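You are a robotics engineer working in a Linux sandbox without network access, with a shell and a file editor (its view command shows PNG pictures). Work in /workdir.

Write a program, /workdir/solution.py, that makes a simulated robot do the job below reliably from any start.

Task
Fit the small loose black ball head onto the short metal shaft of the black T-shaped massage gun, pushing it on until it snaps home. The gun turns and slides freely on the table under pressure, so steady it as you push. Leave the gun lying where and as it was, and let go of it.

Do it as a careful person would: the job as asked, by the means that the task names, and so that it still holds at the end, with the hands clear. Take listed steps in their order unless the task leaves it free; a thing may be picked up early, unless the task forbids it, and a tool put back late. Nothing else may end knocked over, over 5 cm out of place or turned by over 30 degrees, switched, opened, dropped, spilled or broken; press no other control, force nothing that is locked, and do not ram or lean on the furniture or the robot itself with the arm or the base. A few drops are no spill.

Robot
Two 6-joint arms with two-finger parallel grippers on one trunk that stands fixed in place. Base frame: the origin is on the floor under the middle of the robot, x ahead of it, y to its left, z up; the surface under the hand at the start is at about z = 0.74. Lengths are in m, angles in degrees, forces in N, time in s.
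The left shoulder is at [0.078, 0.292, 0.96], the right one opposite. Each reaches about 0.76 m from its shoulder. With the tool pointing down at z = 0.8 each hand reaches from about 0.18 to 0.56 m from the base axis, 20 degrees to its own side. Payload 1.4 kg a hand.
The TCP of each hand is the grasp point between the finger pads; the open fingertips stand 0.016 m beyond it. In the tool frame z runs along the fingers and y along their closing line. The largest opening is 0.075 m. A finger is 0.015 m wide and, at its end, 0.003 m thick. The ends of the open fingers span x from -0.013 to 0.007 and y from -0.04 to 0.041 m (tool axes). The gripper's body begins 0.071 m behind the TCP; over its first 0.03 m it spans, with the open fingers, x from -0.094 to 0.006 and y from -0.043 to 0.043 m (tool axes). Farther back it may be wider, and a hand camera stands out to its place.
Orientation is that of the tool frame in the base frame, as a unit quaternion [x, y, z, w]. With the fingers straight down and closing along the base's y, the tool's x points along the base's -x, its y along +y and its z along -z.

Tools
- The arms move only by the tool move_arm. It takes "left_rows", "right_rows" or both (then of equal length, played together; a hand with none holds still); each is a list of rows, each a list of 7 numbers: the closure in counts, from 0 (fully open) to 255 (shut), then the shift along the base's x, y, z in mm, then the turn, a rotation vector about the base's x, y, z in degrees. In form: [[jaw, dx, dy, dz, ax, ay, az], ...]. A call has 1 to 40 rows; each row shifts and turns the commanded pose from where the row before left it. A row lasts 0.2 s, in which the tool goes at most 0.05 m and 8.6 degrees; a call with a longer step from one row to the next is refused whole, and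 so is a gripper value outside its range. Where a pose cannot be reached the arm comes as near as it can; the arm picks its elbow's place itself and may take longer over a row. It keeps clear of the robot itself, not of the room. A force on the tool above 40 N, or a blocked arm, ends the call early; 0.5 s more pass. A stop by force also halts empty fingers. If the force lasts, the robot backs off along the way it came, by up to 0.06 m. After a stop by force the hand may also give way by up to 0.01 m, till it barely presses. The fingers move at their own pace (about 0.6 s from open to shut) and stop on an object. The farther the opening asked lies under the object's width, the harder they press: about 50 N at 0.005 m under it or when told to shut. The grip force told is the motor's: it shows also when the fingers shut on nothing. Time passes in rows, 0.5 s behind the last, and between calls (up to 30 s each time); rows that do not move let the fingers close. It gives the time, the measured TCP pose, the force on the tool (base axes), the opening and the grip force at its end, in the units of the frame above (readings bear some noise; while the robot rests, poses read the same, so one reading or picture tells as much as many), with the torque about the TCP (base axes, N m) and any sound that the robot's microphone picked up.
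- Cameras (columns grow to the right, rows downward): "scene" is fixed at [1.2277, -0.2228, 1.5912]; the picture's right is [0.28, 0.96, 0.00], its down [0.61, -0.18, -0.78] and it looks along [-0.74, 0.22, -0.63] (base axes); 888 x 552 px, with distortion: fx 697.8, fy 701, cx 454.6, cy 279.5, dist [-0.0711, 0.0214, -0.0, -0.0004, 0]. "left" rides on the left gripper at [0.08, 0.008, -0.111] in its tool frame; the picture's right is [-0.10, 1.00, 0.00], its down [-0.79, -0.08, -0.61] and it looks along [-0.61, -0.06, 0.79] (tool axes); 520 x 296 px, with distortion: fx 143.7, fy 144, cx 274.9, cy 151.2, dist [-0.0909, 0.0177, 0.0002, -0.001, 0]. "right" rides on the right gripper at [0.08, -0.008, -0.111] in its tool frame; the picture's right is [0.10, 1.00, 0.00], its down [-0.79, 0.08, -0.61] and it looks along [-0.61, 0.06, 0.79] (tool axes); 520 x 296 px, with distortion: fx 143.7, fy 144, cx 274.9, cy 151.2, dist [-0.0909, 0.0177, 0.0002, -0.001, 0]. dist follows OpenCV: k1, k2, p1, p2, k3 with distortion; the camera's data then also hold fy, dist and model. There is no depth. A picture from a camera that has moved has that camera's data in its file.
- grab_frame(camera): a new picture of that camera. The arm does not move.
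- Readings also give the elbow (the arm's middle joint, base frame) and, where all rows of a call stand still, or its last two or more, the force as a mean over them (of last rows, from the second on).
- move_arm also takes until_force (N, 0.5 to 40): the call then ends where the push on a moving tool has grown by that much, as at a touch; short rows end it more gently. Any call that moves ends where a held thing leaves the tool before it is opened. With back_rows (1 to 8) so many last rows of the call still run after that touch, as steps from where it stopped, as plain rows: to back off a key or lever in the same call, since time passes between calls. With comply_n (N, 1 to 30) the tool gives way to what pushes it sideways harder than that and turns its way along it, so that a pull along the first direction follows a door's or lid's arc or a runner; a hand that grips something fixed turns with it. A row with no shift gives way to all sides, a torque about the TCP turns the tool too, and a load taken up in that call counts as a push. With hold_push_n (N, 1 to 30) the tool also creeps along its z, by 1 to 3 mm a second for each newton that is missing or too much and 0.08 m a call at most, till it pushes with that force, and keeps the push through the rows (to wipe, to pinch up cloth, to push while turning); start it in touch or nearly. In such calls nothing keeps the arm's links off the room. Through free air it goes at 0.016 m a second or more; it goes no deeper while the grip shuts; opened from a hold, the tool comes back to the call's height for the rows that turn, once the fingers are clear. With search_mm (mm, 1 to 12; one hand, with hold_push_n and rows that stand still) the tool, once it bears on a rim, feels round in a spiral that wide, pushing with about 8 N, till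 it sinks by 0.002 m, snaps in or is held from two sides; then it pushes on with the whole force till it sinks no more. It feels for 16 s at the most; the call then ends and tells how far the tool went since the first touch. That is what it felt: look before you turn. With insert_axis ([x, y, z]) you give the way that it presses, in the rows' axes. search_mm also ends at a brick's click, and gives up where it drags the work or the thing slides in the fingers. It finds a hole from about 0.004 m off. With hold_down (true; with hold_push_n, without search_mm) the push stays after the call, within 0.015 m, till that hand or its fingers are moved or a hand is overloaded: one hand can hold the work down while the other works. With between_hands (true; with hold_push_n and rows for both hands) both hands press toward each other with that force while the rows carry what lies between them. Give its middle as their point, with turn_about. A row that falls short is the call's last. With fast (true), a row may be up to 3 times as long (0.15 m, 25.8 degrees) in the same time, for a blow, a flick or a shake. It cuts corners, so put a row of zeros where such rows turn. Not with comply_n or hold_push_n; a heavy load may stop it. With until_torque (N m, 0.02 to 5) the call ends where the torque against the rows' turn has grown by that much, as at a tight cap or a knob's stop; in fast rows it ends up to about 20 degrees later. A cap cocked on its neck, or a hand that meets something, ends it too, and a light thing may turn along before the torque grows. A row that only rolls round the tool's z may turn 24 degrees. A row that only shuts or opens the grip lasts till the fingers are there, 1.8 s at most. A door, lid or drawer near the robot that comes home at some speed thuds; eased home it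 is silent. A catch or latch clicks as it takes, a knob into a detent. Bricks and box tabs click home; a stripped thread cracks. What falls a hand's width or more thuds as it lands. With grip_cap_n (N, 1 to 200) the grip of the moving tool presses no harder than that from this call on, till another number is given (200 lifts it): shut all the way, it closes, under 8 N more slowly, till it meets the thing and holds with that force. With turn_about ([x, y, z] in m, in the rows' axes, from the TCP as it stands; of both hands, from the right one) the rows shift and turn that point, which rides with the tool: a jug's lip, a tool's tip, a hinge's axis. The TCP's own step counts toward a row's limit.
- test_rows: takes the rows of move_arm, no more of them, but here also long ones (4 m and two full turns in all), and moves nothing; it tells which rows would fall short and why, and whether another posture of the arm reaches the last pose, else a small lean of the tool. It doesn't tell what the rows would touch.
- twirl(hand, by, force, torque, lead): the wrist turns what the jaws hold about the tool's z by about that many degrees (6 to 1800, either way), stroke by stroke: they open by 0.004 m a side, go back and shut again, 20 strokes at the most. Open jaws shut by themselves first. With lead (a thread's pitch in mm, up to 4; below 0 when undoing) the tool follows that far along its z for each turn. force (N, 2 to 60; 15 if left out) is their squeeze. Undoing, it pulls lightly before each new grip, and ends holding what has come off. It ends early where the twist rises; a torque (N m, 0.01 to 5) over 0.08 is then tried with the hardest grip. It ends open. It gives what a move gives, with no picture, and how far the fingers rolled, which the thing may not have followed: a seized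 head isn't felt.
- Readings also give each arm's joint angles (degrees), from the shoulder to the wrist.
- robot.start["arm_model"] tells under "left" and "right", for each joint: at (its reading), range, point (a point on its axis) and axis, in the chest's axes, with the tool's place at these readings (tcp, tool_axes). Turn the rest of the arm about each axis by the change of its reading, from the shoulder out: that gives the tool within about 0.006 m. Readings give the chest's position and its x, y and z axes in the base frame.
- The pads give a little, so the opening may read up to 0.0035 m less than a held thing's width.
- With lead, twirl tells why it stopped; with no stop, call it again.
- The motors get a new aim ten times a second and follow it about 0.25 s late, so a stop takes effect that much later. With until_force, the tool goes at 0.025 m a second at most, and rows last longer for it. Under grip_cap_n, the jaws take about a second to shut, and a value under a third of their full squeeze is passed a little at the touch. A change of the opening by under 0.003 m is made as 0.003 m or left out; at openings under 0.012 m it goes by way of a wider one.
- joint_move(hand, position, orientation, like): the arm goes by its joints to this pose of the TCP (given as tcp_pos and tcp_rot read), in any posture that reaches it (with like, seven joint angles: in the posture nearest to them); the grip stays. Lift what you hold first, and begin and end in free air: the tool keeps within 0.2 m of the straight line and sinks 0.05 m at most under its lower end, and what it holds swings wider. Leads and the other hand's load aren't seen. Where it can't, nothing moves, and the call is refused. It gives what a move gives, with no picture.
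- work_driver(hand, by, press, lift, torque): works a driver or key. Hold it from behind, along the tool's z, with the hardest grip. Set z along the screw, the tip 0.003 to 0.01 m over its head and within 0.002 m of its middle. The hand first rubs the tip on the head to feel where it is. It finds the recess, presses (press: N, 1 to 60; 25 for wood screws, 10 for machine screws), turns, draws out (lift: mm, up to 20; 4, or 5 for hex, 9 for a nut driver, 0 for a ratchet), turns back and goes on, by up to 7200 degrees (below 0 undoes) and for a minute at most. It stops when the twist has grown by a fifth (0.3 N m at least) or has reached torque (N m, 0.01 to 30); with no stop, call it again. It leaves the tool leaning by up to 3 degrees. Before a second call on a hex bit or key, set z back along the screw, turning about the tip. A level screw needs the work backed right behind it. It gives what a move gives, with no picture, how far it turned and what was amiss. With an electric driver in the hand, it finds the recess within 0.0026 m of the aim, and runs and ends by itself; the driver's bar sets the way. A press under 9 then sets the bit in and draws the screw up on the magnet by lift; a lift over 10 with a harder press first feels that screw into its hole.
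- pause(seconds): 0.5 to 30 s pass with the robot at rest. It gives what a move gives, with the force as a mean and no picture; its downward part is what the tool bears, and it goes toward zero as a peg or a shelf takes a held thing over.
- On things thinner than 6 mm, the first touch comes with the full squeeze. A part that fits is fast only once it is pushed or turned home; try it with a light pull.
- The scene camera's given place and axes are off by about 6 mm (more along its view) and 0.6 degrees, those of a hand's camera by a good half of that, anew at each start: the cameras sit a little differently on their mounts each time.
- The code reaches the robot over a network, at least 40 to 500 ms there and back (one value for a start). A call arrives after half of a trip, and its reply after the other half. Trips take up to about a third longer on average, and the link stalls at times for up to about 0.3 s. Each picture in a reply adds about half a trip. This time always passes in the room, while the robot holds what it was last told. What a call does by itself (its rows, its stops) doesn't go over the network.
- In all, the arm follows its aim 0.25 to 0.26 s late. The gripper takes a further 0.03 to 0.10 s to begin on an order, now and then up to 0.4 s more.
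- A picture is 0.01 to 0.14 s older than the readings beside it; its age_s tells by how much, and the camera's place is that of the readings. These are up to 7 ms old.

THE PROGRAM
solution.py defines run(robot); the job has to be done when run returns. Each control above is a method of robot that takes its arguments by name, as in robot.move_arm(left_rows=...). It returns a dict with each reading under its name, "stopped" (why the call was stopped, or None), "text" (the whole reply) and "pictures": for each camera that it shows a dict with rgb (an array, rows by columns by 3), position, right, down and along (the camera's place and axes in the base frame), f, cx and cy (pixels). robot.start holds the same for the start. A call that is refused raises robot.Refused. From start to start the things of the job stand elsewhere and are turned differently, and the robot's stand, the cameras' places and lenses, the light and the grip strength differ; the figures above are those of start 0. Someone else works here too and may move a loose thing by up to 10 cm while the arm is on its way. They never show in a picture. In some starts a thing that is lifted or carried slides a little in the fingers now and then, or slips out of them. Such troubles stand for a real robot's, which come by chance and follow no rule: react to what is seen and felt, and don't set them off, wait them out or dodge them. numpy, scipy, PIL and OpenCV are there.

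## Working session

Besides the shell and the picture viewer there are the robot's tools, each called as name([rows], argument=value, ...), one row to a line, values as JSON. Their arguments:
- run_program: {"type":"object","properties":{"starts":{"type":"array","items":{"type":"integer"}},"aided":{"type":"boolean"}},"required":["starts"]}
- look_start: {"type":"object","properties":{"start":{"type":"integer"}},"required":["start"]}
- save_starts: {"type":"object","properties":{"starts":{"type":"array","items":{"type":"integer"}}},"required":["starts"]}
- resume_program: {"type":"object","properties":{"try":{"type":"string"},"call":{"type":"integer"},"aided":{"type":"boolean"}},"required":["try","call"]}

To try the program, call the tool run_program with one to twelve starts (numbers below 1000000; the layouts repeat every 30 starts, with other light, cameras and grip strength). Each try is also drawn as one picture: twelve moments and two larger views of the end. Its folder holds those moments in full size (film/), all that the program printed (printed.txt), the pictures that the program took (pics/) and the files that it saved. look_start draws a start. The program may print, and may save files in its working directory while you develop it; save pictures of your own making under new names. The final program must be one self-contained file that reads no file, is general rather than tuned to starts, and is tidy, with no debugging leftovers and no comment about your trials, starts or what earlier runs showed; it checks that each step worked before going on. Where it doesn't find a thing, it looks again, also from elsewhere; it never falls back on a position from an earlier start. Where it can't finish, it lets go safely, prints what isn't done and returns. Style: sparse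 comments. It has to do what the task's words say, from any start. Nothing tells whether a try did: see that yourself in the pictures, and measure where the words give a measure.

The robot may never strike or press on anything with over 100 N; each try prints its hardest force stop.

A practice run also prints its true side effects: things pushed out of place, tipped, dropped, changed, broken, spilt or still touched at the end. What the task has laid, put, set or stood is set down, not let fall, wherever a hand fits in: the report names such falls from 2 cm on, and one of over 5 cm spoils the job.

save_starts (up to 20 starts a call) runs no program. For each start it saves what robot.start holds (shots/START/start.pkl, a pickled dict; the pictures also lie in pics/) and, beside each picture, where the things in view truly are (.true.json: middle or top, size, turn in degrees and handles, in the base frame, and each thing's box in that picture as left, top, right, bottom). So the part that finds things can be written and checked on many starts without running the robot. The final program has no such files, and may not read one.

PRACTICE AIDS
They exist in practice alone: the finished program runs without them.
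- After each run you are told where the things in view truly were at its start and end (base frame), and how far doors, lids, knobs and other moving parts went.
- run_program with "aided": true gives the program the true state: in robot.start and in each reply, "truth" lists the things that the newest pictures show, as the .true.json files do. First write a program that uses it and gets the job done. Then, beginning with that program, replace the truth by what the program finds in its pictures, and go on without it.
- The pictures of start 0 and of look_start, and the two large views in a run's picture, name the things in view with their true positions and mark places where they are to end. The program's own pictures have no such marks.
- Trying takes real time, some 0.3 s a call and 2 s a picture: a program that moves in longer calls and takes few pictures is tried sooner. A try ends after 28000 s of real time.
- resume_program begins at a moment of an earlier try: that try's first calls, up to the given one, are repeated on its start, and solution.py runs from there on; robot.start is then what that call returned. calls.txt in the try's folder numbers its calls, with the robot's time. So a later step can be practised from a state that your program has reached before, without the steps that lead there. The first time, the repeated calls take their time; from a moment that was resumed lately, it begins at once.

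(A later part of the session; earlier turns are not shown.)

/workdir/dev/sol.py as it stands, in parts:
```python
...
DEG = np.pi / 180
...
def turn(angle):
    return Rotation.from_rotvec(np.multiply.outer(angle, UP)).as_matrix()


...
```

run_program(starts=[38,32,35,36,39,41], aided=true)

```text
start 38: the program ran to its end; ended at 65 s after 66 calls; force stops 0; side effects: none; picture: runs/036_start38/film.png
truly, at the start (base frame, m): massage gun middle [0.57, 0.1, 0.76], turned -109.0 degrees; ball head middle [0.42, -0.06, 0.755], turned -90.0 degrees; flask cup middle [0.608, -0.315, 0.972], turned -70.0 degrees; mate cup middle [0.608, -0.217, 0.788], turned -90.0 degrees; vacuum flask middle [0.608, -0.315, 0.857], turned -70.0 degrees; flat side panel middle [0.665, 0.269, 0.74], its own corners [[0.559, 0.327, 0.74], [0.557, 0.215, 0.74], [0.772, 0.211, 0.74], [0.774, 0.323, 0.74]], 100% lying open; phone middle [0.697, -0.07, 0.79], turned -130.0 degrees; flat side panel middle [0.726, 0.261, 0.741], its own corners [[0.622, 0.323, 0.741], [0.615, 0.212, 0.741], [0.83, 0.198, 0.74], [0.837, 0.31, 0.74]], 100% lying open; inner tier steel tube middle [0.617, 0.552, 0.951], turned -164.0 degrees
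truly, at the end (base frame, m): massage gun middle [0.57, 0.099, 0.76], turned -110.0 degrees; ball head middle [0.589, 0.013, 0.761], turned -122.0 degrees; phone middle [0.697, -0.07, 0.79], turned -130.0 degrees; mate cup middle [0.608, -0.217, 0.788], turned -90.0 degrees; flat side panel middle [0.665, 0.269, 0.74], its own corners [[0.559, 0.327, 0.74], [0.557, 0.215, 0.74], [0.772, 0.211, 0.74], [0.774, 0.323, 0.74]], 100% lying open; flat side panel middle [0.726, 0.261, 0.741], its own corners [[0.622, 0.323, 0.741], [0.615, 0.212, 0.741], [0.83, 0.198, 0.74], [0.837, 0.31, 0.74]], 100% lying open; carton lid middle [0.783, -0.138, 0.795], turned to -0.0 degrees (shut 0.0, open 170.0); loose steel tube middle [0.779, 0.053, 0.745], turned -90.0 degrees; vacuum flask middle [0.608, -0.315, 0.857], turned -70.0 degrees; loose steel tube middle [0.791, 0.028, 0.745], turned -92.0 degrees; green carton middle [0.783, -0.138, 0.767], turned -130.0 degrees; flask cup middle [0.608, -0.315, 0.972], turned -70.0 degrees; loose steel tube middle [0.825, 0.008, 0.745], turned -92.0 degrees; loose steel tube middle [0.82, 0.04, 0.745], turned -92.0 degrees; black case middle [0.745, -0.316, 0.767], turned -130.0 degrees; instruction leaflet middle [0.846, -0.236, 0.794], its own corners [[0.881, -0.109, 0.804], [0.728, -0.294, 0.806], [0.813, -0.363, 0.8], [0.963, -0.178, 0.779]], 100% lying open
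truly, parts that move: carton lid turns from 0 (shut) to 170 (open) degrees: -0 at the start, -0 to -0 on the way, -0 at the end

start 32: the program ran to its end; ended at 261 s after 295 calls; force stops 0; side effects: none; picture: runs/036_start32/film.png
truly, at the start (base frame, m): massage gun middle [0.345, 0.221, 0.76], turned 11.0 degrees; ball head middle [0.37, -0.01, 0.755], turned -90.0 degrees; mate cup middle [0.558, -0.167, 0.788], turned -90.0 degrees; phone middle [0.647, -0.02, 0.79], turned -130.0 degrees; flask cup middle [0.558, -0.265, 0.972], turned -70.0 degrees; vacuum flask middle [0.558, -0.265, 0.857], turned -70.0 degrees; panel sleeve middle [0.566, 0.606, 0.951], turned -164.0 degrees; flat side panel middle [0.615, 0.319, 0.74], its own corners [[0.509, 0.377, 0.74], [0.507, 0.265, 0.74], [0.722, 0.261, 0.74], [0.724, 0.373, 0.74]], 100% lying open
truly, at the end (base frame, m): massage gun middle [0.342, 0.223, 0.76], turned 10.0 degrees; ball head middle [0.371, -0.015, 0.754], turned -89.0 degrees; mate cup middle [0.558, -0.167, 0.788], turned -90.0 degrees; phone middle [0.647, -0.02, 0.79], turned -130.0 degrees; vacuum flask middle [0.558, -0.265, 0.857], turned -70.0 degrees; flat side panel middle [0.615, 0.319, 0.74], its own corners [[0.509, 0.377, 0.74], [0.507, 0.265, 0.74], [0.722, 0.261, 0.74], [0.724, 0.373, 0.74]], 100% lying open; carton lid middle [0.733, -0.088, 0.795], turned to -0.0 degrees (shut 0.0, open 170.0); green carton middle [0.733, -0.088, 0.767], turned -130.0 degrees; loose steel tube middle [0.729, 0.103, 0.745], turned -90.0 degrees; loose steel tube middle [0.741, 0.078, 0.745], turned -92.0 degrees; flat side panel middle [0.676, 0.311, 0.741], its own corners [[0.572, 0.373, 0.741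], [0.565, 0.262, 0.741], [0.78, 0.248, 0.74], [0.787, 0.36, 0.74]], 100% lying open; black case middle [0.695, -0.266, 0.767], turned -130.0 degrees; loose steel tube middle [0.775, 0.058, 0.745], turned -92.0 degrees; loose steel tube middle [0.77, 0.09, 0.745], turned -92.0 degrees; inner tier side panel middle [0.566, 0.606, 0.85], its own corners [[0.55, 0.66, 0.758], [0.582, 0.552, 0.758], [0.582, 0.552, 0.942], [0.55, 0.66, 0.942]], 5% lying open
truly, parts that move: carton lid turns from 0 (shut) to 170 (open) degrees: -0 at the start, -0 to -0 on the way, -0 at the end
Not done: the ball head is not fitted (a place is out of the right hand's reach).

start 35: the program ran to its end; ended at 75 s after 64 calls; force stops 0; side effects: none; picture: runs/036_start35/film.png
truly, at the start (base frame, m): massage gun middle [0.403, 0.117, 0.76], turned 59.0 degrees; ball head middle [0.42, -0.11, 0.755], turned -90.0 degrees; flat side panel middle [0.665, 0.219, 0.74], its own corners [[0.559, 0.277, 0.74], [0.557, 0.165, 0.74], [0.772, 0.161, 0.74], [0.774, 0.273, 0.74]], 100% lying open; flask cup middle [0.608, -0.365, 0.972], turned -70.0 degrees; inner tier steel tube middle [0.617, 0.502, 0.951], turned -164.0 degrees; panel sleeve middle [0.616, 0.506, 0.951], turned -164.0 degrees; mate cup middle [0.608, -0.267, 0.788], turned -90.0 degrees; inner tier side panel middle [0.616, 0.506, 0.85], its own corners [[0.6, 0.56, 0.758], [0.632, 0.452, 0.758], [0.632, 0.452, 0.942], [0.6, 0.56, 0.942]], 5% lying open; vacuum flask middle [0.608, -0.365, 0.857], turned -70.0 degrees; flat side panel middle [0.726, 0.211, 0.741], its own corners [[0.622, 0.273, 0.741], [0.615, 0.162, 0.741], [0.83, 0.148, 0.74], [0.837, 0.26, 0.74]], 100% lying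 open; panel sleeve middle [0.616, 0.506, 0.748], turned -164.0 degrees; phone middle [0.697, -0.12, 0.79], turned -130.0 degrees
truly, at the end (base frame, m): massage gun middle [0.403, 0.117, 0.76], turned 59.0 degrees; ball head middle [0.401, 0.205, 0.761], turned -92.0 degrees; inner tier steel tube middle [0.617, 0.502, 0.748], turned -164.0 degrees; panel sleeve middle [0.616, 0.506, 0.748], turned -164.0 degrees; inner tier side panel middle [0.616, 0.506, 0.85], its own corners [[0.6, 0.56, 0.758], [0.632, 0.452, 0.758], [0.632, 0.452, 0.942], [0.6, 0.56, 0.942]], 5% lying open; flat side panel middle [0.665, 0.219, 0.74], its own corners [[0.559, 0.277, 0.74], [0.557, 0.165, 0.74], [0.772, 0.161, 0.74], [0.774, 0.273, 0.74]], 100% lying open; inner tier steel tube middle [0.617, 0.502, 0.951], turned -164.0 degrees; panel sleeve middle [0.616, 0.506, 0.951], turned -164.0 degrees; flat side panel middle [0.726, 0.211, 0.741], its own corners [[0.622, 0.273, 0.741], [0.615, 0.162, 0.741], [0.83, 0.148, 0.74], [0.837, 0.26, 0.74]], 100% lying open; phone middle [0.697, -0.12, 0.79], turned -130.0 degrees; mate cup middle [0.608, -0.267, 0.788], turned -90.0 degrees; rack shelf middle [0.836, 0.476, 0.85], turned -164.0 degrees
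truly, parts that move: carton lid turns from 0 (shut) to 170 (open) degrees: -0 at the start, -0 to -0 on the way, -0 at the end

start 36: the program ran to its end; ended at 62 s after 64 calls; force stops 0; side effects: none; picture: runs/036_start36/film.png
truly, at the start (base frame, m): massage gun middle [0.405, 0.123, 0.76], turned -107.0 degrees; ball head middle [0.47, -0.06, 0.755], turned -90.0 degrees
truly, at the end (base frame, m): massage gun middle [0.405, 0.122, 0.76], turned -107.0 degrees; ball head middle [0.429, 0.038, 0.761], turned -81.0 degrees; mate cup middle [0.658, -0.217, 0.788], turned -90.0 degrees; flat side panel middle [0.715, 0.269, 0.74], its own corners [[0.609, 0.327, 0.74], [0.607, 0.215, 0.74], [0.822, 0.211, 0.74], [0.824, 0.323, 0.74]], 100% lying open; phone middle [0.747, -0.07, 0.79], turned -130.0 degrees; flat side panel middle [0.776, 0.261, 0.741], its own corners [[0.672, 0.323, 0.741], [0.665, 0.212, 0.741], [0.88, 0.198, 0.74], [0.887, 0.31, 0.74]], 100% lying open; vacuum flask middle [0.658, -0.315, 0.857], turned -70.0 degrees; flask cup middle [0.658, -0.315, 0.972], turned -70.0 degrees; carton lid middle [0.833, -0.138, 0.795], turned to -0.0 degrees (shut 0.0, open 170.0); loose steel tube middle [0.829, 0.053, 0.745], turned -90.0 degrees; green carton middle [0.833, -0.138, 0.767], turned -130.0 degrees; loose steel tube middle [0.841, 0.028, 0.745], turned -92.0 degrees; inner tier side panel middle [0.666, 0.556, 0.85], its own corners [[0.65, 0.61, 0.758], [0.682, 0.502, 0.758], [0.682, 0.502, 0.942], [0.65, 0.61, 0.942]], 5% lying open; panel sleeve middle [0.666, 0.556, 0.748], turned -164.0 degrees; loose steel tube middle [0.875, 0.008, 0.745], turned -92.0 degrees; loose steel tube middle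 [0.87, 0.04, 0.745], turned -92.0 degrees
truly, parts that move: carton lid turns from 0 (shut) to 170 (open) degrees: -0 at the start, -0 to -0 on the way, -0 at the end

start 39: the program ran to its end; ended at 70 s after 64 calls; force stops 0; side effects: none; picture: runs/036_start39/film.png
truly, at the start (base frame, m): massage gun middle [0.475, 0.121, 0.76], turned -110.0 degrees; ball head middle [0.42, -0.06, 0.755], turned -90.0 degrees; mate cup middle [0.608, -0.217, 0.788], turned -90.0 degrees; flask cup middle [0.608, -0.315, 0.972], turned -70.0 degrees; vacuum flask middle [0.608, -0.315, 0.857], turned -70.0 degrees; phone middle [0.697, -0.07, 0.79], turned -130.0 degrees; flat side panel middle [0.665, 0.269, 0.74], its own corners [[0.559, 0.327, 0.74], [0.557, 0.215, 0.74], [0.772, 0.211, 0.74], [0.774, 0.323, 0.74]], 100% lying open; pen middle [0.6, -0.41, 0.745], turned -30.0 degrees; carton lid middle [0.783, -0.138, 0.795], turned to -0.0 degrees (shut 0.0, open 170.0); flat side panel middle [0.726, 0.261, 0.741], its own corners [[0.622, 0.323, 0.741], [0.615, 0.212, 0.741], [0.83, 0.198, 0.74], [0.837, 0.31, 0.74]], 100% lying open; black case middle [0.745, -0.316, 0.767], turned -130.0 degrees; inner tier steel tube middle [0.617, 0.552, 0.951], turned -164.0 degrees
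truly, at the end (base frame, m): massage gun middle [0.475, 0.12, 0.76], turned -110.0 degrees; ball head middle [0.494, 0.034, 0.761], turned -99.0 degrees; flat side panel middle [0.665, 0.269, 0.74], its own corners [[0.559, 0.327, 0.74], [0.557, 0.215, 0.74], [0.772, 0.211, 0.74], [0.774, 0.323, 0.74]], 100% lying open; phone middle [0.697, -0.07, 0.79], turned -130.0 degrees; mate cup middle [0.608, -0.217, 0.788], turned -90.0 degrees; flat side panel middle [0.726, 0.261, 0.741], its own corners [[0.622, 0.323, 0.741], [0.615, 0.212, 0.741], [0.83, 0.198, 0.74], [0.837, 0.31, 0.74]], 100% lying open; carton lid middle [0.783, -0.138, 0.795], turned to -0.0 degrees (shut 0.0, open 170.0); green carton middle [0.783, -0.138, 0.767], turned -130.0 degrees; loose steel tube middle [0.779, 0.053, 0.745], turned -90.0 degrees; vacuum flask middle [0.608, -0.315, 0.857], turned -70.0 degrees; loose steel tube middle [0.791, 0.028, 0.745], turned -92.0 degrees; loose steel tube middle [0.825, 0.008, 0.745], turned -92.0 degrees; loose steel tube middle [0.82, 0.04, 0.745], turned -92.0 degrees; flask cup middle [0.608, -0.315, 0.972], turned -70.0 degrees; inner tier side panel middle [0.616, 0.556, 0.85], its own corners [[0.6, 0.61, 0.758], [0.632, 0.502, 0.758], [0.632, 0.502, 0.942], [0.6, 0.61, 0.942]], 5% lying open; black case middle [0.745, -0.316, 0.767], turned -130.0 degrees
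truly, parts that move: carton lid turns from 0 (shut) to 170 (open) degrees: -0 at the start, -0 to -0 on the way, -0 at the end

start 41: the program ran to its end; ended at 191 s after 214 calls; force stops 0; side effects: none; picture: runs/036_start41/film.png
truly, at the start (base frame, m): massage gun middle [0.468, 0.181, 0.76], turned 66.0 degrees; ball head middle [0.42, -0.06, 0.755], turned -90.0 degrees; mate cup middle [0.608, -0.217, 0.788], turned -90.0 degrees; flat side panel middle [0.665, 0.269, 0.74], its own corners [[0.558, 0.327, 0.74], [0.557, 0.215, 0.74], [0.771, 0.211, 0.74], [0.773, 0.323, 0.74]], 100% lying open; panel sleeve middle [0.616, 0.556, 0.951], turned -164.0 degrees; flask cup middle [0.608, -0.315, 0.972], turned -70.0 degrees; vacuum flask middle [0.608, -0.315, 0.857], turned -70.0 degrees
truly, at the end (base frame, m): massage gun middle [0.468, 0.181, 0.76], turned 66.0 degrees; ball head middle [0.455, 0.268, 0.761], turned -76.0 degrees; inner tier steel tube middle [0.617, 0.552, 0.748], turned -164.0 degrees; panel sleeve middle [0.616, 0.556, 0.748], turned -164.0 degrees; flat side panel middle [0.665, 0.269, 0.74], its own corners [[0.558, 0.327, 0.74], [0.557, 0.215, 0.74], [0.771, 0.211, 0.74], [0.773, 0.323, 0.74]], 100% lying open; inner tier side panel middle [0.616, 0.556, 0.85], its own corners [[0.6, 0.61, 0.758], [0.632, 0.502, 0.758], [0.632, 0.502, 0.942], [0.6, 0.61, 0.942]], 5% lying open; flat side panel middle [0.726, 0.261, 0.741], its own corners [[0.622, 0.323, 0.741], [0.615, 0.212, 0.741], [0.83, 0.199, 0.74], [0.837, 0.31, 0.74]], 100% lying open; phone middle [0.697, -0.07, 0.79], turned -130.0 degrees; mate cup middle [0.608, -0.217, 0.788], turned -90.0 degrees; loose steel tube middle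 [0.779, 0.054, 0.745], turned -90.0 degrees; rack shelf middle [0.836, 0.526, 0.85], turned -164.0 degrees; loose steel tube middle [0.791, 0.028, 0.745], turned -92.0 degrees
truly, parts that move: carton lid turns from 0 (shut) to 170 (open) degrees: -0 at the start, -0 to -0 on the way, -0 at the end
```

```bash
cd /workdir; python3 dev/sum.py 036 | cut -c1-250
```

```text
32 2.13 right [-60.8 -43.5] 88/-15/8 fit 158/-30/0 slide[48 -92 -60] np2 err[0.5 -0.2 0.9] tilt30/2 tries6 NOSNAP dist 0mm/0 gun 4mm/-1 top11 295 260.3 (([-58.8, -286.4, -7. ]), 47)
        257 224.8 mo !!', {'stopped': 'stopped in row 9 (right hand): the arm was blocked (hand on something outside); the commanded pose is now the measured one', 'stopped in row 9 (right hand)': 'the arm was blocked (hand on something outside); the
      ## trouble in  fit_ball the ball did not snap home
      ## trouble in  fit_ball a place is out of the right hand's reach
      ## trouble in  fit_ball a place is out of the right hand's reach
      ## trouble in  fit_ball a place is out of the right hand's reach
35 0.15 left [-60.8 -42.5] 89/-5/8 fit 180/-31/1 np2 err[0. -0.4 0. ] tilt3/1 tries1 SNAP@press 7 12 dist 0mm/0 gun 0mm/0 top1 64 72.6 (([28.4, 0. , 0. ]), 1) HOME
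36 1.28 right [-96. 0.] 0/-30/0 fit 214/-30/1 np2 err[0. -0.8 0.4] tilt4/1 tries1 SNAP@press 7 19 dist 0mm/0 gun 1mm/0 top0 64 61.1 (([27.3, 0.5, 0. ]), 1) HOME
38 2.92 right [-60.8 -73.8] 265/40/-6 fit 188/-30/0 slide[-78 -28 20] np2 err[0.5 -0.3 -0.7] tilt0/1 tries1 SNAP@b [1. 0. dist 0mm/0 gun 1mm/-1 top1 66 63.6 (([28.3, 0.3, 0. ]), 1) HOME
39 1.67 right [-95.1 -0. ] 180/20/0 fit 212/-31/-0 np2 err[0.5 0.3 -1.4] tilt4/1 tries1 SNAP@press 7 19 dist 0mm/0 gun 1mm/0 top1 64 68.6 (([28.3, 0.3, 0. ]), 1) HOME
41 0.75 left [-96. 0.8] 176/30/-7 fit 192/-30/1 np2 err[1.1 -1.5 1.1] tilt6/1 tries6 SNAP@b [10. 0 dist 0mm/0 gun 0mm/0 top3 214 189.9 (([28.2, 0.3, 0. ]), 1) HOME
```

```bash
cd /workdir; sed -n '1,200p' runs/036_start32/log.txt | cut -c1-150 | awk 'NR>8 && NR<85'
```

```text
    3  12.1 move r4 p[370.9  -8.5 790.6] F[ 2.8  0.7  0.8] g75.0 true[ -65.5 -278.5   -6. ] t0 
L   4 right ss c8 g17/17 b100/100 r100/100 est[ -65.6 -279.5   -1.3] true[ -65.5 -278.5   -6. ] tilt0/1 dg[ 1.8  2.8  0. ]-0.3 db[ 0.4  1.9 -0. ]
    5  13.8 move r3 p[367.2  -5.  762.1] F[ 1.2  0.1  1.9] g75.0 true[ -65.5 -278.5   -6. ] t0 
    6  14.7 move r1 p[366.7  -4.5 760.2] F[ 0.3 -0.7  2.6] g75.0 true[ -65.5 -278.5   -6. ] t0 
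L   7 right hs c2 b100/100 r100/100 est[ -65.6 -279.5   -1.3] true[ -65.5 -278.5   -6. ] tilt0/1 dg[ 1.9  3.   0. ]-0.3 db[ 0.5  2.2 -0. ]
    8  16.7 move r1 p[362.7  -5.5 759. ] F[-0.3 -1.   2.2] g25.0 true[ -70.4 -277.6   -6. ] t30 
    9  18.4 move r5 p[359.8  -6.8 807. ] F[ 2.3 -0.7 -3.3] g25.0 true[ -73.6 -278.    41. ] t29 
L  10 right ss c2 g25/25 b48/48 est[ -73.3 -278.4   46. ] true[ -73.6 -278.    41. ] tilt29/1 dg[ 1.9  3.   0.1]-0.3 db[ 0.7  2.   0.3]
# hold_gun
# locate gun
L  11 scene ss c0 g89/100 b21/21 est[ -73.7 -277.8   45.9] true[ -73.6 -278.    41. ] tilt29/1 dg[ 1.8  3.   0. ]-0.3 db[ 0.5  2.5  0.2]
# plan 2.13 carrier right hold [-60.8 -43.5] 88/-15/8 fit 158/-30/0 pick 110/-30/0 slide[ 48 -92 -60] 0.2s
# close_in left gun [ 0.  0.  6.] [ 2.5  1.5  2.5]
   12  20.9 move r4 p[323.1 -40.  802.4] F[ 2.7  1.5 -2.4] g25.0 true[-117.8 -301.    37. ] t29 
   13  24.2 move l13 p[ 332.7  222.9  829.5] F[ 1.2  0.8  2.5] g75.0 true[-117.8 -301.    37. ] t29 
L  14 left  sh c2 g96/100 l82/100 est[-116.5 -304.    41.5] true[-117.8 -301.    37. ] tilt29/1 dg[ 0.1  2.2  0. ]-0.2 db[ 0.9 -1.  -0.5]
   15  25.8 move l3 p[ 327.3  220.8  793.8] F[ 1.2  1.   2. ] g75.0 true[-117.8 -301.    37. ] t29 
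L  16 left  sh c1 g89/95 l80/100 est[-116.5 -304.1   41.5] true[-117.8 -301.    37. ] tilt29/1 dg[-0.3  2.1  0. ]-0.2 db[ 0.7 -1.2 -0.5]
   17  27.6 move l3 p[ 325.8  218.5  765.5] F[-2.   1.9  3.1] g75.0 true[-117.8 -301.    37. ] t29 
L  18 left  sh c1 g79/85 l95/100 est[-116.6 -304.1   41.4] true[-117.8 -301.    37. ] tilt29/1 dg[-0.2  2.   0. ]-0.2 db[ 0.7 -1.3 -0.5]
   19  29.5 move l1 p[ 325.5  219.2  764.6] F[ 0.5  0.3  1. ] g36.7 true[-116.8 -301.2   37. ] t29 
L  20 left  sh c1 g55/59 est[-113.5 -305.1   41.4] true[-116.8 -301.2   37. ] tilt29/1 dg[ 0.2  1.9  0.1]-0.6 db[ 0.7 -1.4 -0.5]
# slide_gun 0.012
# step_aside right
   21  31.4 move r4 p[286.  -73.8 800. ] F[ 3.2  1.6 -1.7] g25.0 true[-159.4 -326.5   35. ] t28 
   22  34.3 move l11 p[ 375.3  139.9  767.6] F[ 2.3 -0.7  2.3] g36.7 true[  40.9 -259.8   36. ] t28 
L  23 left  ss c1 g55/58 b17/17 est[  42.8 -255.8   38.2] true[  40.9 -259.8   36. ] tilt28/2 dg[-2.5 -3.1  0.2]-0.1 db[ 0.7 -1.8 -2. ]
L  24 scene ss c8 g56/63 b19/19 est[  43.1 -258.4   41.7] true[  40.9 -259.8   36. ] tilt28/2 dg[-1.3  0.1 -0.8]-0.3 db[-0.3 -0.4 -0.7]
# fit_ball
   25  40.1 move r21 p[ 486.9   83.7  812.4] F[-12.9  -7.3   1.2] g25.0 true[63.8 -7.3 45. ] t29 
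L  26 left  ss c4 g56/58 b31/38 est[64.9 -4.6 46.2] true[63.7 -5.8 46. ] tilt30/2 dg[-2.   1.6 -0.7]-0.1 db[-0.8  0.7 -1.2]
L  27 right ss c3 g47/55 b48/48 est[63.2 -3.5 48. ] true[63.  -3.9 46. ] tilt30/2 dg[-1.7  2.7 -0.8]0.9 db[-0.8  2.5  0.4]
L  28 scene ss c1 g53/62 b21/21 est[63.1 -3.5 48.1] true[63.  -3.9 46. ] tilt30/2 dg[-1.6  2.6 -0.8]0.8 db[-0.7  2.4  0.5]
# bring_ball [ 20.   0.  22.] [ 5.  5.  5.] ['right']
   29  42.5 move r3 p[ 478.5   96.9  776.3] F[11.   6.1 -2.2] g25.0 true[48.  -2.9  7. ] t29 
   30  43.6 move r2 p[ 478.4   97.9  784. ] F[ 0.2 -0.2 -2.2] g25.0 true[46.5 -1.5 15. ] t30 
   31  44.5 move r1 p[ 479.7   98.4  787.6] F[-1.6 -1.3 -1.7] g25.0 true[47.2 -0.8 19. ] t30 
L  32 right ss c2 g43/53 b48/48 est[47.7 -0.4 19.6] true[47.2 -0.8 19. ] tilt30/2 dg[-1.6  2.7 -0.7]0.8 db[-0.5  2.6 -0.7]
# bring_ball [ 10.   0.   2.] [ 3.   2.   2.5]
   33  46.2 move r2 p[ 478.7  108.3  782.6] F[11.1  5.4 -2.5] g26.1 true[ 40.4   5.1  13. ] t32 
   34  47.3 move r2 p[ 474.8  108.1  779. ] F[-2.9 -2.9  2.3] g27.7 true[ 37.8   2.1  11. ] t31 
   35  48.2 move r1 p[ 473.   106.1  767.6] F[ 7.6  3.2 -1.9] g27.7 true[38.  -0.7 -1. ] t30 
   36  49.1 move r1 p[ 472.   105.   766.8] F[ 1.9  0.5 -0.6] g27.7 true[38.  -2.1 -2. ] t30 
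   37  50.0 move r1 p[ 472.2  104.9  766.9] F[ 1.4 -0.1 -1. ] g27.7 true[38.  -2.1 -2. ] t30 
L  38 left  ss c1 g55/58 b40/40 est[38.2 -2.1 -1.8] true[38.  -2.1 -2. ] tilt30/2 dg[-1.7  2.6 -0.7]0.9 db[-1.1  2.9 -1. ]
L  39 right ss c4 g40/48 b50/50 est[38.8 -1.7 -1.6] true[38.  -2.1 -2. ] tilt30/2 dg[-1.7  2.8 -0.7]0.9 db[-0.4  2.9 -0.7]
L  40 scene ss c2 g53/62 b23/23 est[38.6 -1.7 -1.2] true[38.  -2.1 -2. ] tilt30/2 dg[-1.6  2.5 -0.7]0.9 db[-0.5  2.8 -0.3]
   41  52.2 move r1 p[ 475.1  107.3  772.7] F[-5.3 -2.9  0. ] g27.7 true[ 37.8   2.1   4. ] t31 
   42  53.1 move r1 p[ 475.2  108.   772.3] F[ 2.7  2.5 -0.1] g27.7 true[ 37.8   2.1   4. ] t31 
   43  54.0 move r1 p[ 472.7  106.5  768.4] F[ 4.9  2.8 -0.2] g27.7 true[38.  -0.7 -1. ] t30 
   44  54.9 move r1 p[ 472.3  105.4  768.9] F[-10.3  -6.1   0.7] g27.7 true[37.3 -1.5  0. ] t30 
   45  55.9 move r1 p[ 475.9  107.9  773.9] F[-4.4 -2.6  1. ] g27.7 true[ 37.    2.8   5. ] t31 
L  46 left  ss c1 g55/58 b42/42 est[ 38.1   2.8   4.7] true[ 37.    2.8   5. ] tilt31/2 dg[-1.7  2.4 -0.6]0.9 db[-0.5  2.  -1.2]
L  47 right ss c2 g44/52 b52/52 est[ 37.7   2.9   5. ] true[ 36.2   3.4   5. ] tilt31/2 dg[-1.7  3.5 -0.6]0.9 db[-0.7  2.5 -0.9]
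L  48 scene ss c1 g53/62 b21/21 est[ 37.6   2.9   5.4] true[ 36.2   3.4   5. ] tilt31/2 dg[-1.8  3.4 -0.6]0.9 db[-0.9  2.4 -0.5]
   49  58.0 move r1 p[ 474.8  108.1  777.1] F[-2.7 -2.   1.8] g27.7 true[ 36.2   3.4   9. ] t30 
   50  58.9 move r1 p[ 474.2  107.9  774.5] F[ 2.2  1.3  1.1] g27.7 true[ 36.3   2.    6. ] t30 
   51  59.8 move r1 p[ 473.5  107.2  771.7] F[ 0.5 -0.7  1.6] g27.7 true[ 37.1   1.3   3. ] t30 
L  52 left  ss c1 g56/58 b42/42 est[ 37.8   1.    3.2] true[ 37.1   1.3   3. ] tilt30/2 dg[-1.9  3.4 -0.6]0.9 db[-1.3  3.  -0.7]
L  53 right ss c3 g43/50 b52/52 est[ 37.7   1.1   3.8] true[ 37.1   1.3   3. ] tilt30/2 dg[-1.8  3.5 -0.6]1.0 db[-1.1  3.3 -0.1]
L  54 scene ss c1 g55/61 b21/21 est[ 37.6   1.1   3.9] true[ 37.1   1.3   3. ] tilt30/2 dg[-1.9  3.3 -0.6]1.0 db[-1.2  3.2 -0. ]
# bring_ball [ 1.  0.  0.] [ 1.8  1.   1.8]
   55  61.8 move r1 p[ 469.   110.3  767.1] F[ 4.7  1.5  1.1] g27.7 true[32.2  0.3 -1. ] t30 
   56  62.6 move r1 p[ 466.3  113.1  766.8] F[ 0.   0.2  0.5] g27.7 true[28. -0. -2.] t30 
   57  63.5 move r1 p[ 466.5  112.8  766.3] F[-5.9 -4.   0.9] g27.7 true[28. -0. -2.] t31 
   58  64.4 move r1 p[ 468.1  113.7  769.8] F[-6.6 -3.4  0.7] g27.7 true[ 27.9   1.4   1. ] t31 
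   59  65.3 move r1 p[ 468.3  113.5  769.6] F[-4.1 -2.9  1.2] g27.7 true[ 27.9   1.4   1. ] t31 
L  60 left  ss c1 g51/56 b27/27 est[ 29.3   1.1   1.6] true[ 27.9   1.4   1. ] tilt31/2 dg[-2.   3.3 -0.6]1.0 db[-0.9  2.4 -0.2]
L  61 right ss c1 g43/52 b44/44 est[ 29.3   1.4   1.8] true[ 27.9   1.4   1. ] tilt31/2 dg[-1.9  3.4 -0.6]1.0 db[-0.7  2.6 -0.1]
   62  67.0 move r1 p[ 466.5  113.2  765.2] F[ 3.1  1.3 -0.1] g27.7 true[28. -0. -4.] t31 
   63  67.9 move r1 p[ 466.9  113.1  768.6] F[-7.1 -4.7  1.2] g27.7 true[ 27.2   0.7   0. ] t30 
L  64 left  ss c0 g50/56 b25/25 est[28.7 -0.1  0.9] true[ 27.2   0.7   0. ] tilt30/2 dg[-2.   3.3 -0.6]1.0 db[-1.3  2.1  0.1]
L  65 right ss c1 g42/52 b44/44 est[ 28.6   0.3   1.1] true[ 27.2   0.7   0. ] tilt30/2 dg[-2.   3.4 -0.6]1.0 db[-0.9  2.4  0.2]
# press 3 0
   66  70.5 move l5 p[ 375.   138.8  767.3] F[-0.5  3.3  3.2] g36.7 r5 p[ 465.6  115.3  769.1] F[ 0.7 -2.6  0.4] g27.7 true[ 27.2   0.7   0. ] t31 
# press 4 5
```

```bash
cd /workdir; grep -A400 "^# fit_ball" runs/036_start41/log.txt | grep -v "^L" | sed -E 's/ move//; s/ +/ /g' | cut -c1-150 | awk 'NR<62'
```

```text
# fit_ball
 24 33.2 l9 p[ 477.6 287.4 817.1] F[ 2.5 0.8 0.2] g24.9 true[51.4 -9.5 56. ] t8 
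# bring_ball [ 20. 0. 22.] [ 5. 5. 5.] ['left']
 28 35.5 l3 p[ 462.6 289.1 782.4] F[ 0.8 0.2 1.2] g24.9 true[ 45.7 4.4 21. ] t6 
# bring_ball [ 10. 0. 2.] [ 3. 2. 2.5]
 30 36.8 l2 p[ 463.6 284.7 767.6] F[-0.2 0.3 2.1] g24.9 true[ 44.4 2.6 6. ] t6 
 31 37.7 l1 p[ 463. 279.3 763.1] F[ 2.9 0.7 0.7] g26.5 true[ 39. 0. 2.] t6 
# bring_ball [ 1. 0. 0.] [ 1.8 1. 1.8]
 35 39.5 l1 p[ 457.3 271. 759.6] F[ 0.3 0.9 0. ] g27.8 true[30.1 2.3 -1. ] t5 
 36 40.4 l1 p[ 457. 270.1 760.1] F[ 0.7 0.6 0.5] g27.8 true[28.3 1.5 -1. ] t5 
 39 42.0 l1 p[ 457. 269.7 760. ] F[-2.7 -1. 1.1] g27.8 true[28.3 1.5 -1. ] t5 
 40 42.8 l1 p[ 458.1 270.1 760.5] F[-6.8 -2. 2.1] g27.8 true[28.7 0.6 -1. ] t5 
# press 3 0
 43 44.9 l4 p[ 457.9 268.1 760.6] F[ 0.5 1.8 0.3] g27.8 r4 p[ 401.3 158.8 768.9] F[-4.4 -7.1 3.8] g42.1 true[27.8 0.1 -1. ] t5 
# press 4 5
 44 46.5 l5 p[ 456.9 268.3 756. ] F[-3.1 1.7 4. ] g27.8 r5 p[ 400.9 158.9 768.5] F[-0.9 -2.8 5.8] g42.1 true[27.4 1. -5. ] t5 
# press 7 12
 47 49.0 l6 p[ 456. 268.7 754. ] F[ 5. 6.4 9.6] g27.8 r6 p[ 400.3 158.8 767.5] F[-1.2 -2.6 10.4] g42.1 true[27.4 1. -5. ] t5 
# press 7 19
 50 51.6 l6 p[ 456.6 269.5 752.1] F[ 5.2 6.2 16.5] g27.8 r6 p[ 399.8 158.5 766.5] F[-1.2 -2.5 13.2] g42.1 true[27.4 1. -5. ] t5 
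# press 7 26
 53 54.2 l6 p[ 456.1 269.9 750.2] F[ 1.6 4.8 22.9] g27.8 r6 p[ 399.7 158.2 765.8] F[-3.2 -5.7 14.9] g42.1 true[27.4 1. -5. ] t5 
# press -3 -13
 56 59.5 l20 p[ 471.1 261.8 797.4] F[ 3.6 1.2 -2.7] g27.8 r20 p[ 398.9 155.8 765.3] F[ 0.5 -0.3 13.2] g42.0 true[ 24.9 -14.3 35. ] t11 
 59 63.4 r13 p[ 401.6 158.7 769. ] F[ 0.6 -0.8 1.9] g42.0 true[ 25.8 -13.8 35. ] t11 
# bring_ball [ 10. 0. 4.5] [ 3. 2. 2.5]
 60 64.8 l4 p[ 467.9 277.6 775.9] F[ 2.8 -0.2 0.1] g27.8 true[38.6 -3.9 15. ] t7 
 61 65.6 l1 p[ 464.5 280.7 767.6] F[-1.7 -1.3 1.7] g27.8 true[ 38.6 0.6 7. ] t6 
# bring_ball [ 1. 0. 2.5] [ 1.8 1. 1.8]
 65 67.6 l1 p[ 458.7 274.2 759.7] F[-0.8 -0.1 0.1] g27.8 true[32.3 4.1 -2. ] t5 
 66 68.4 l1 p[ 457.8 271.9 760.1] F[-2.6 0.6 0. ] g27.8 true[30.5 3.2 -1. ] t5 
 67 69.2 l1 p[ 459.4 271.9 762.2] F[-4.1 -1.1 0.1] g27.8 true[ 31. 2.3 1. ] t5 
 70 70.8 l1 p[ 460.1 269. 764.4] F[-3.3 -0.6 0.9] g27.8 true[27.9 -0.4 3. ] t6 
# press 3 0
 73 72.9 l4 p[ 459.5 267.5 764.9] F[-3. 1.6 0.6] g27.8 r4 p[ 400.9 159.7 768.9] F[-2.3 -4.1 3. ] g41.8 true[27.9 -0.4 3. ] t6 
# press 4 5
 74 74.5 l5 p[ 459.5 267.9 762.5] F[-2.7 1.6 4.5] g27.8 r5 p[ 400.8 159.4 768.4] F[ 0.5 -0. 5.6] g41.8 true[27.9 -0.4 2. ] t6 
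# press 7 12
 77 77.1 l6 p[ 458.6 268. 759.9] F[ 4.4 5.2 10. ] g27.8 r6 p[ 399.7 159.4 767.3] F[-0.8 -3.5 10.1] g41.8 true[27.9 -0.4 1. ] t5 
# press 7 19
 80 79.7 l6 p[ 456.7 269.7 752.4] F[-0.8 3.2 15.7] g27.8 r6 p[ 399.5 159.2 766.6] F[-1.5 -2.3 13.2] g41.8 true[27.4 2.8 -5. ] t5 
# press 7 26
 83 82.2 l6 p[ 457.4 270.5 750.7] F[ 1.8 4.5 21.2] g27.8 r6 p[ 399. 159. 765.8] F[-0.6 -2.1 15. ] g41.8 true[27.4 2.8 -5. ] t5 
# press -3 -13
 86 87.6 l21 p[ 472.7 262.5 803.8] F[ 1.2 -0.4 -1.8] g27.8 r21 p[ 399.2 156.1 765.1] F[ 0.3 0.3 13.5] g41.7 true[ 26.2 -14.7 42. ] t11 
 89 91.7 r13 p[ 400.9 159.9 769.4] F[ 5.1 6.1 1.4] g41.7 true[ 26.5 -13. 42. ] t11 
# bring_ball [ 10. 2.5 3. ] [ 3. 2. 2.5]
 90 93.1 l4 p[ 465.4 280.1 772.7] F[ 1.7 -0.5 0.4] g27.8 true[ 38.2 1.2 12. ] t7 
 91 94.0 l1 p[ 464.4 281.9 763.6] F[ 0.8 -0.2 1.4] g27.8 true[ 39.5 3. 3. ] t7 
 92 94.8 l1 p[ 462.5 281.8 762. ] F[-3.7 -2.6 2.8] g27.8 true[ 38.6 4.8 1. ] t6 
# bring_ball [ 1. 2.5 1. ] [ 1.8 1. 1.8]
 96 96.8 l1 p[ 458.8 276.1 759.8] F[-1.2 0.1 0.7] g27.8 true[33.7 5.5 -1. ] t6 
 97 97.6 l1 p[ 458.7 272. 759.8] F[ 0.8 0.6 0.3] g27.8 true[30.1 3.7 -1. ] t6 
 100 99.2 l1 p[ 455.6 270.8 758.2] F[-6.7 -2.7 1.8] g27.8 true[27.8 5.8 -3. ] t6 
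 101 100.0 l1 p[ 458.1 269.9 761.5] F[-3.2 -1.7 1.2] g27.8 true[ 27.9 3.6 0. ] t6 
# press 3 0
 104 102.2 l4 p[ 458. 268.4 764. ] F[ 5.5 4.1 0.1] g27.8 r4 p[ 400.6 159.7 769. ] F[-3.1 -5.4 3.6] g41.6 true[ 27. 3.1 3. ] t6 
# press 4 5
 105 103.9 l5 p[ 457.8 268.4 762.1] F[-2.1 2.5 6.5] g27.8 r5 p[ 400.1 159.8 768.3] F[ 0.2 -0.5 6. ] g41.6 true[ 27. 3.1 2. ] t6 
# press 7 12
 108 106.5 l6 p[ 456.9 268.4 759.6] F[ 0.4 5.3 11.4] g27.8 r6 p[ 399.8 159.6 767.3] F[-3.3 -5.5 10. ] g41.6 true[ 27. 3.1 2. ] t6 
```

```bash
cd /workdir; grep -A400 "^# fit_ball" runs/036_start41/log.txt | grep -v "^L" | sed -E 's/ move//; s/ +/ /g; s/ F\[[^]]*\] g[0-9.]*//g' | cut -c1-130 | awk 'NR>=62' | head -75;  grep "^L *\(4[0-9]\|5[0-5]\) " runs/036_start41/log.txt | cut -c1-150
```

```text
# press 7 19
 111 109.1 l6 p[ 456.3 269.9 751.9] r6 p[ 399.5 159.4 766.6] true[27.4 4.5 -5. ] t6 
 114 112.0 r8 p[ 401.8 158.9 769.1] true[27.4 4.5 -5. ] t6 
# bring_ball [10. -2.5 3. ] [ 3. 2. 2.5]
 115 113.0 l2 p[ 457.1 270.5 752.5] true[27.4 4.5 -4. ] t5 
 116 114.1 l2 p[ 457.6 270.9 752.9] true[27.9 3.6 -4. ] t5 
 117 114.9 l1 p[ 458.3 271.3 753.4] true[27.9 3.6 -4. ] t5 
 118 115.7 l1 p[ 458.6 272.2 753.6] true[27.9 3.6 -4. ] t5 
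 119 116.5 l1 p[ 460.6 274.9 753.8] true[29.2 3.2 -4. ] t4 
 123 118.5 l1 p[ 463.6 276.9 754.1] true[32.4 1.5 -4. ] t4 
 124 119.3 l1 p[ 469.8 281.7 754.3] true[39.6 -1.5 -5. ] t5 
 125 120.2 l1 p[ 471.6 282.2 754.7] true[41.5 -2.8 -5. ] t5 
 126 121.0 l1 p[ 475.8 285.5 755.3] true[46. -4.9 -5. ] t5 
 127 121.8 l1 p[ 474.9 283.5 755.7] true[46. -4.9 -5. ] t6 
 131 123.7 l1 p[ 469.7 280.2 756.6] true[41.9 -1.4 -5. ] t6 
 132 124.6 l1 p[ 466.3 278.5 757.8] true[39.6 0.8 -3. ] t5 
 133 125.4 l1 p[ 465.2 277.6 758.4] true[38.2 1.2 -3. ] t5 
 134 126.2 l1 p[ 465.4 277.9 760.9] true[ 38.2 1.2 0. ] t5 
 135 127.0 l1 p[ 466.7 277.4 762. ] true[39.2 -0.6 1. ] t5 
# bring_ball [ 1. -2.5 1. ] [ 1.8 1. 1.8]
 139 129.2 l1 p[ 461.3 268.3 757.8] true[27.5 0. -4. ] t6 
 140 130.2 l1 p[ 462.3 267.5 759.6] true[28. -0.9 -2. ] t6 
# press 3 0
 143 132.3 l4 p[ 462.8 266.3 761.1] r4 p[ 401. 160. 769.] true[27.6 -2.2 0. ] t6 
# press 4 5
 144 133.9 l5 p[ 462.5 266.3 758.2] r5 p[ 400.2 159.8 768.4] true[27.6 -2.2 -2. ] t6 
# press 7 12
 147 136.7 l6 p[ 461.6 266.2 754.2] r6 p[ 399.6 159.9 767.5] true[27.1 -1.3 -5. ] t5 
# press 7 19
 150 139.2 l6 p[ 462. 267.2 752.5] r6 p[ 399.3 159.5 766.6] true[27.1 -1.3 -5. ] t6 
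# press 7 26
 153 141.7 l6 p[ 462.3 267.8 750.6] r6 p[ 399.1 159.3 765.9] true[27.1 -1.3 -5. ] t6 
# press -3 -13
 156 147.1 l21 p[ 477.2 258.4 804.1] r21 p[ 398.6 156.8 765. ] true[ 24.4 -19.7 42. ] t12 
 159 151.0 r13 p[ 400.7 159.5 768.7] true[ 25.3 -19.3 42. ] t12 
# bring_ball [ 10. 0. 3.] [ 3. 2. 2.5]
 160 152.6 l5 p[ 468.8 279.8 768.5] true[ 40.9 0.4 6. ] t12 
 161 153.5 l1 p[ 466.4 277.4 766.2] true[ 38.2 1.2 3. ] t12 
# bring_ball [ 1. 0. 1.] [ 1.8 1. 1.8]
 165 155.5 l1 p[ 464.2 268.3 767.3] true[29.4 -1.3 5. ] t14 
 166 156.3 l1 p[ 463.5 267.2 765.4] true[28. -0.9 3. ] t14 
 167 157.1 l1 p[ 463.7 266.8 766.1] true[27.1 -1.3 4. ] t15 
 168 157.9 l1 p[ 463.8 267.1 765.8] true[27.1 -1.3 4. ] t15 
 169 158.8 l1 p[ 464.7 268.3 764.5] true[29.4 -1.3 3. ] t16 
 172 160.4 l1 p[ 464.6 268.2 764. ] true[29.4 -1.3 3. ] t16 
 173 161.2 l1 p[ 464.4 268.3 763.6] true[29.4 -1.3 2. ] t16 
 174 162.1 l1 p[ 464.1 268.2 763.3] true[29.4 -1.3 2. ] t16 
 175 162.9 l1 p[ 464.3 268.1 763.3] true[29.4 -1.3 2. ] t17 
 176 163.7 l1 p[ 464.3 268. 763.2] true[29.4 -1.3 2. ] t17 
 179 165.3 l1 p[ 463.4 267.9 763.1] true[29.4 -1.3 2. ] t15 
 182 166.8 l1 p[ 464. 268. 762.7] true[28.9 -0.4 2. ] t15 
# press 3 0
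 185 169.2 l5 p[ 462.5 266.1 763.2] r5 p[ 400.3 159.6 768.7] true[28. -0.9 2. ] t14 
# press 4 5
 186 170.8 l5 p[ 459.6 266.3 754.8] r5 p[ 400.2 159.6 768.3] true[27.1 0.9 -6. ] t14 
 189 172.6 r2 p[ 401.1 159.3 769.1] true[27.1 0.9 -6. ] t14 
# bring_ball [ 10. 0. 3.] [ 3. 2. 2.5]
 190 173.8 l3 p[ 460.6 267.1 757.2] true[28.9 -0.4 -1. ] t2 ('!!', {'heard': 'snap'})
# bring_ball [ 1. 0. 1.] [ 1.8 1. 1.8]
# release_ball
 191 174.9 l1 p[ 455.2 268.2 759. ] true[28.9 -0.4 0. ] t1 
 192 176.0 l2 p[ 453.1 270.5 760.8] true[28.9 -0.4 0. ] t1 
# leave_gun
# slide_gun 0.005
# step_aside left
 195 178.4 l5 p[ 442.4 385.8 761.6] true[27.9 -0.4 0. ] t1 
 196 179.5 r2 p[ 401.6 159. 769. ] true[28.6 -0.7 0. ] t1 
# step_aside left
 199 181.4 r2 p[ 402.5 158.3 768.8] true[ 28.2 0.3 0. ] t1 
# step_aside left
 202 183.3 r2 p[ 403.4 157.3 768.7] true[ 28.2 0.3 1. ] t2 
# step_aside left
 205 185.2 r2 p[ 405.1 155.3 769.1] true[ 28.2 0.3 1. ] t2 
# release_gun
 208 187.0 r1 p[ 411.9 145.9 766.9] true[ 28.2 0.3 0. ] t1 
L  41 left  ss c1 g73/76 b42/44 est[ 28.9   0.4   0.1] true[28.7  0.6 -1. ] tilt5/1 dg[ 0.8 -1.6 -0.1]-0.1 db[ 1.  -1.5  0.8]
L  42 right sh c0 g42/58 est[ 28.9   0.4   0.1] true[28.7  0.6 -1. ] tilt5/1 dg[ 0.8 -1.6 -0. ]-0.1 db[ 1.  -1.5  0.9]
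L  45 left  ss c2 g72/76 b42/44 est[27.9  1.  -2.9] true[27.4  1.  -5. ] tilt5/1 dg[ 0.4 -2.  -0.9]-0.3 db[ 0.6 -1.7  0.7]
L  46 right sh c1 g41/56 est[27.9  1.  -3.2] true[27.4  1.  -5. ] tilt5/1 dg[ 0.2 -1.8 -0.7]-0.2 db[ 0.4 -1.4  0.7]
L  48 left  ss c4 g72/76 b44/44 est[27.9  1.1 -2.5] true[27.4  1.  -5. ] tilt5/1 dg[-0.  -1.7 -1.5]-0.3 db[ 0.1 -1.3  0.4]
L  49 right sh c1 g41/55 est[27.9  1.1 -2.9] true[27.4  1.  -5. ] tilt5/1 dg[-0.1 -1.8 -1.2]-0.3 db[ 0.1 -1.4  0.5]
L  51 left  ss c4 g71/76 b42/44 est[27.8  1.3 -2.4] true[27.4  1.  -5. ] tilt5/1 dg[ 0.3 -1.4 -2.1]-0.4 db[ 0.4 -1.  -0.1]
L  52 right sh c1 g40/54 est[27.8  1.2 -2.7] true[27.4  1.  -5. ] tilt5/1 dg[ 0.2 -1.5 -1.9]-0.4 db[ 0.3 -1.1  0. ]
L  54 left  ss c3 g72/76 b44/44 est[27.8  1.3 -2.3] true[27.4  1.  -5. ] tilt5/1 dg[-0.1 -1.3 -2.6]-0.4 db[-0.1 -0.9 -0.5]
L  55 right sh c1 g40/56 est[27.8  1.3 -2.5] true[27.4  1.  -5. ] tilt5/1 dg[-0.  -1.4 -2.5]-0.4 db[ 0.  -1.  -0.4]
```

```bash
cd /workdir; grep -h -B1 "'snap'" runs/03[0-6]*/log.txt | grep -v "^--\|^#" | sed -E 's/ move//; s/ +/ /g; s/ [lr][0-9]+ p\[[^]]*\]//g; s/ g[0-9.]+//g' | cut -c1-140; sed -n 40,46p runs/036_start41/calls.txt | cut -c1-150
cat > dev/xq.py <<'E'
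import sys,numpy as np
sys.path.insert(0,'/workdir/dev')
from sol import *
np.set_printoptions(precision=1,suppress=True,linewidth=250,sign=' ')
class X:
    def __init__(s,robot,hand): s.r=robot; s.h=hand; s.T={}; s.heard=''; s.f=open('log.txt','w',buffering=1); s.note(robot.start)
    def note(s,r):
        s.last=r
        for t in r.get('truth') or []: s.T[t['name']]=t
        g,b=s.T['massage gun'],s.T['ball head']; s.G=turn(g['yaw']*DEG); s.rel=(np.array(b['centre'])-g['centre'])@s.G*1000-[46,47,1]
        s.heard+=r.get('heard') or ''; s.tilt=b['tilt']
        s.line=f"{s.rel} t{b['tilt']}/{g['tilt']} yaw{b['yaw']-g['yaw']} z{b['foot_top_z']} F{np.array(r.get(s.h+'_wrist_force',[0,0,0]))@s.G} {r.get('heard') or ''}"
    def go(s,d=(0,0,0),a=(0,0,0),n=1,say=True):
        row=[255,*(s.G@np.array(d)/n),*(s.G@np.array(a)/n)]
        s.note(s.r.move_arm(**{s.h+'_rows':[row]*n},turn_about=[0,0,-.005]))
        if say: print(np.array(d,float),np.array(a,float),s.line,file=s.f)
    def hold(s,t,tol=.9,k=6):
        for _ in range(k):
            e=np.array(t)-s.rel
            if abs(e).max()<tol or s.heard: break
            s.go(np.clip(.8*e,-4,4))
E
cat > solution.py <<'E'
import sys; sys.path.insert(0,'/workdir/dev')
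from xq import *
def run(robot):
    x=X(robot,'left'); print(x.line,file=x.f)
    x.hold([28.5,0,-2]); t0=x.tilt
    x.go(a=(2,0,0)); sg=1 if x.tilt<t0 else -1
    for i in range(10):
        if x.heard: break
        x.hold([28.5,0,-2],1.2,3)
        if x.heard: break
        x.go(a=(sg,0,0))
E
```

```text
 46 52.7 F[-2.4 1.2 -0.9] true[28.1 3.8 -3. ] t2 
 47 53.7 F[ 2.8 -0.4 0.5] true[28.9 0.3 -1. ] t2 ('!!', {'heard': 'snap'})
 48 38.2 F[-1.6 -1.3 2.5] true[32.6 -0. -1. ] t3 
 49 39.0 F[-0.2 -1.3 1. ] true[31.6 0.3 -1. ] t3 ('!!', {'heard': 'snap'})
 80 71.0 F[-1.6 0.3 -2.9] true[28.3 -0.2 -5. ] t3 
 81 71.8 F[ 0.4 -0.5 -1.7] true[28.1 -1.2 -2. ] t3 ('!!', {'heard': 'snap'})
 49 61.5 F[-1.4 -1.7 0.9] true[ 31.3 0.6 0. ] t4 
 50 62.5 F[ 0.7 2.5 -0.1] true[ 30.3 0.4 0. ] t3 ('!!', {'heard': 'snap'})
 50 70.4 F[-3.2 2.2 11.9] F[ 2.5 -6.8 19. ] true[28.3 -0.2 0. ] t1 ('!!', {'heard': 'snap'})
 60 65.4 F[ 2.3 2. 5.9] F[-0.1 -5.5 12.4] true[28. -0. 0.] t3 ('!!', {'heard': 'snap'})
 225 251.1 F[ 3.9 1. 10.3] F[-5.8 2.4 17.1] true[29. -0.3 -1. ] t3 ('!!', {'heard': 'snap'})
 51 60.5 F[ 2.2 5.7 13.6] F[-5.8 -6. 8.8] true[ 28.4 0. 0. ] t3 ('!!', {'heard': 'snap'})
 51 50.1 F[ 0.8 2.9 11.6] F[-3.5 -7.5 18.6] true[ 28.3 0.8 0. ] t1 ('!!', {'heard': 'snap'})
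 47 48.1 F[-12.8 -3.9 2.2] true[29. -2. -1.] t1 
 48 49.0 F[-10. -3.6 1. ] true[28.8 -0.3 0. ] t0 ('!!', {'heard': 'snap'})
 51 55.0 F[ 1.4 3.7 12. ] F[-1.1 -5. 18.1] true[ 28.3 0.3 0. ] t5 ('!!', {'heard': 'snap'})
 190 173.8 F[-4.5 2.9 7.5] true[28.9 -0.4 -1. ] t2 ('!!', {'heard': 'snap'})
40 42.8 s move_arm
41 42.9 s grab_frame
42 43.2 s grab_frame
43 44.9 s move_arm
44 46.5 s move_arm
45 46.6 s grab_frame
46 46.9 s grab_frame
```

resume_program(try="036_start41", call=40, aided=true)

```text
start 41: the program ran to its end; ended at 50 s after 8 calls; force stops 0; side effects: gun head is still touched; massage gun is still touched; picture: runs/037_start41/film.png
truly, at the start (base frame, m): massage gun middle [0.468, 0.181, 0.76], turned 66.0 degrees; ball head middle [0.42, -0.06, 0.755], turned -90.0 degrees; mate cup middle [0.608, -0.217, 0.788], turned -90.0 degrees; flat side panel middle [0.665, 0.269, 0.74], its own corners [[0.558, 0.327, 0.74], [0.557, 0.215, 0.74], [0.771, 0.211, 0.74], [0.773, 0.323, 0.74]], 100% lying open; panel sleeve middle [0.616, 0.556, 0.951], turned -164.0 degrees; flask cup middle [0.608, -0.315, 0.972], turned -70.0 degrees; vacuum flask middle [0.608, -0.315, 0.857], turned -70.0 degrees
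truly, at the end (base frame, m): massage gun middle [0.468, 0.18, 0.76], turned 64.0 degrees; ball head middle [0.458, 0.268, 0.761], turned -75.0 degrees; flat side panel middle [0.665, 0.269, 0.74], its own corners [[0.558, 0.327, 0.74], [0.557, 0.215, 0.74], [0.771, 0.211, 0.74], [0.773, 0.323, 0.74]], 100% lying open; flat side panel middle [0.726, 0.261, 0.741], its own corners [[0.622, 0.323, 0.741], [0.615, 0.212, 0.741], [0.83, 0.199, 0.74], [0.837, 0.31, 0.74]], 100% lying open; panel sleeve middle [0.616, 0.556, 0.748], turned -164.0 degrees; inner tier side panel middle [0.616, 0.556, 0.85], its own corners [[0.6, 0.61, 0.758], [0.632, 0.502, 0.758], [0.632, 0.502, 0.942], [0.6, 0.61, 0.942]], 5% lying open; phone middle [0.697, -0.07, 0.79], turned -130.0 degrees; panel sleeve middle [0.616, 0.556, 0.951], turned -164.0 degrees; loose steel tube middle [0.779, 0.054, 0.745], turned -90.0 degrees; loose steel tube middle [0.791, 0.028, 0.745], turned -92.0 degrees; mate cup middle [0.608, -0.217, 0.788], turned -90.0 degrees; loose steel tube middle [0.82, 0.04, 0.745], turned -92.0 degrees; loose steel tube middle [0.825, 0.008, 0.745], turned -92.0 degrees
truly, parts that move: carton lid turns from 0 (shut) to 170 (open) degrees: -0 at the start, -0 to -0 on the way, -0 at the end
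```

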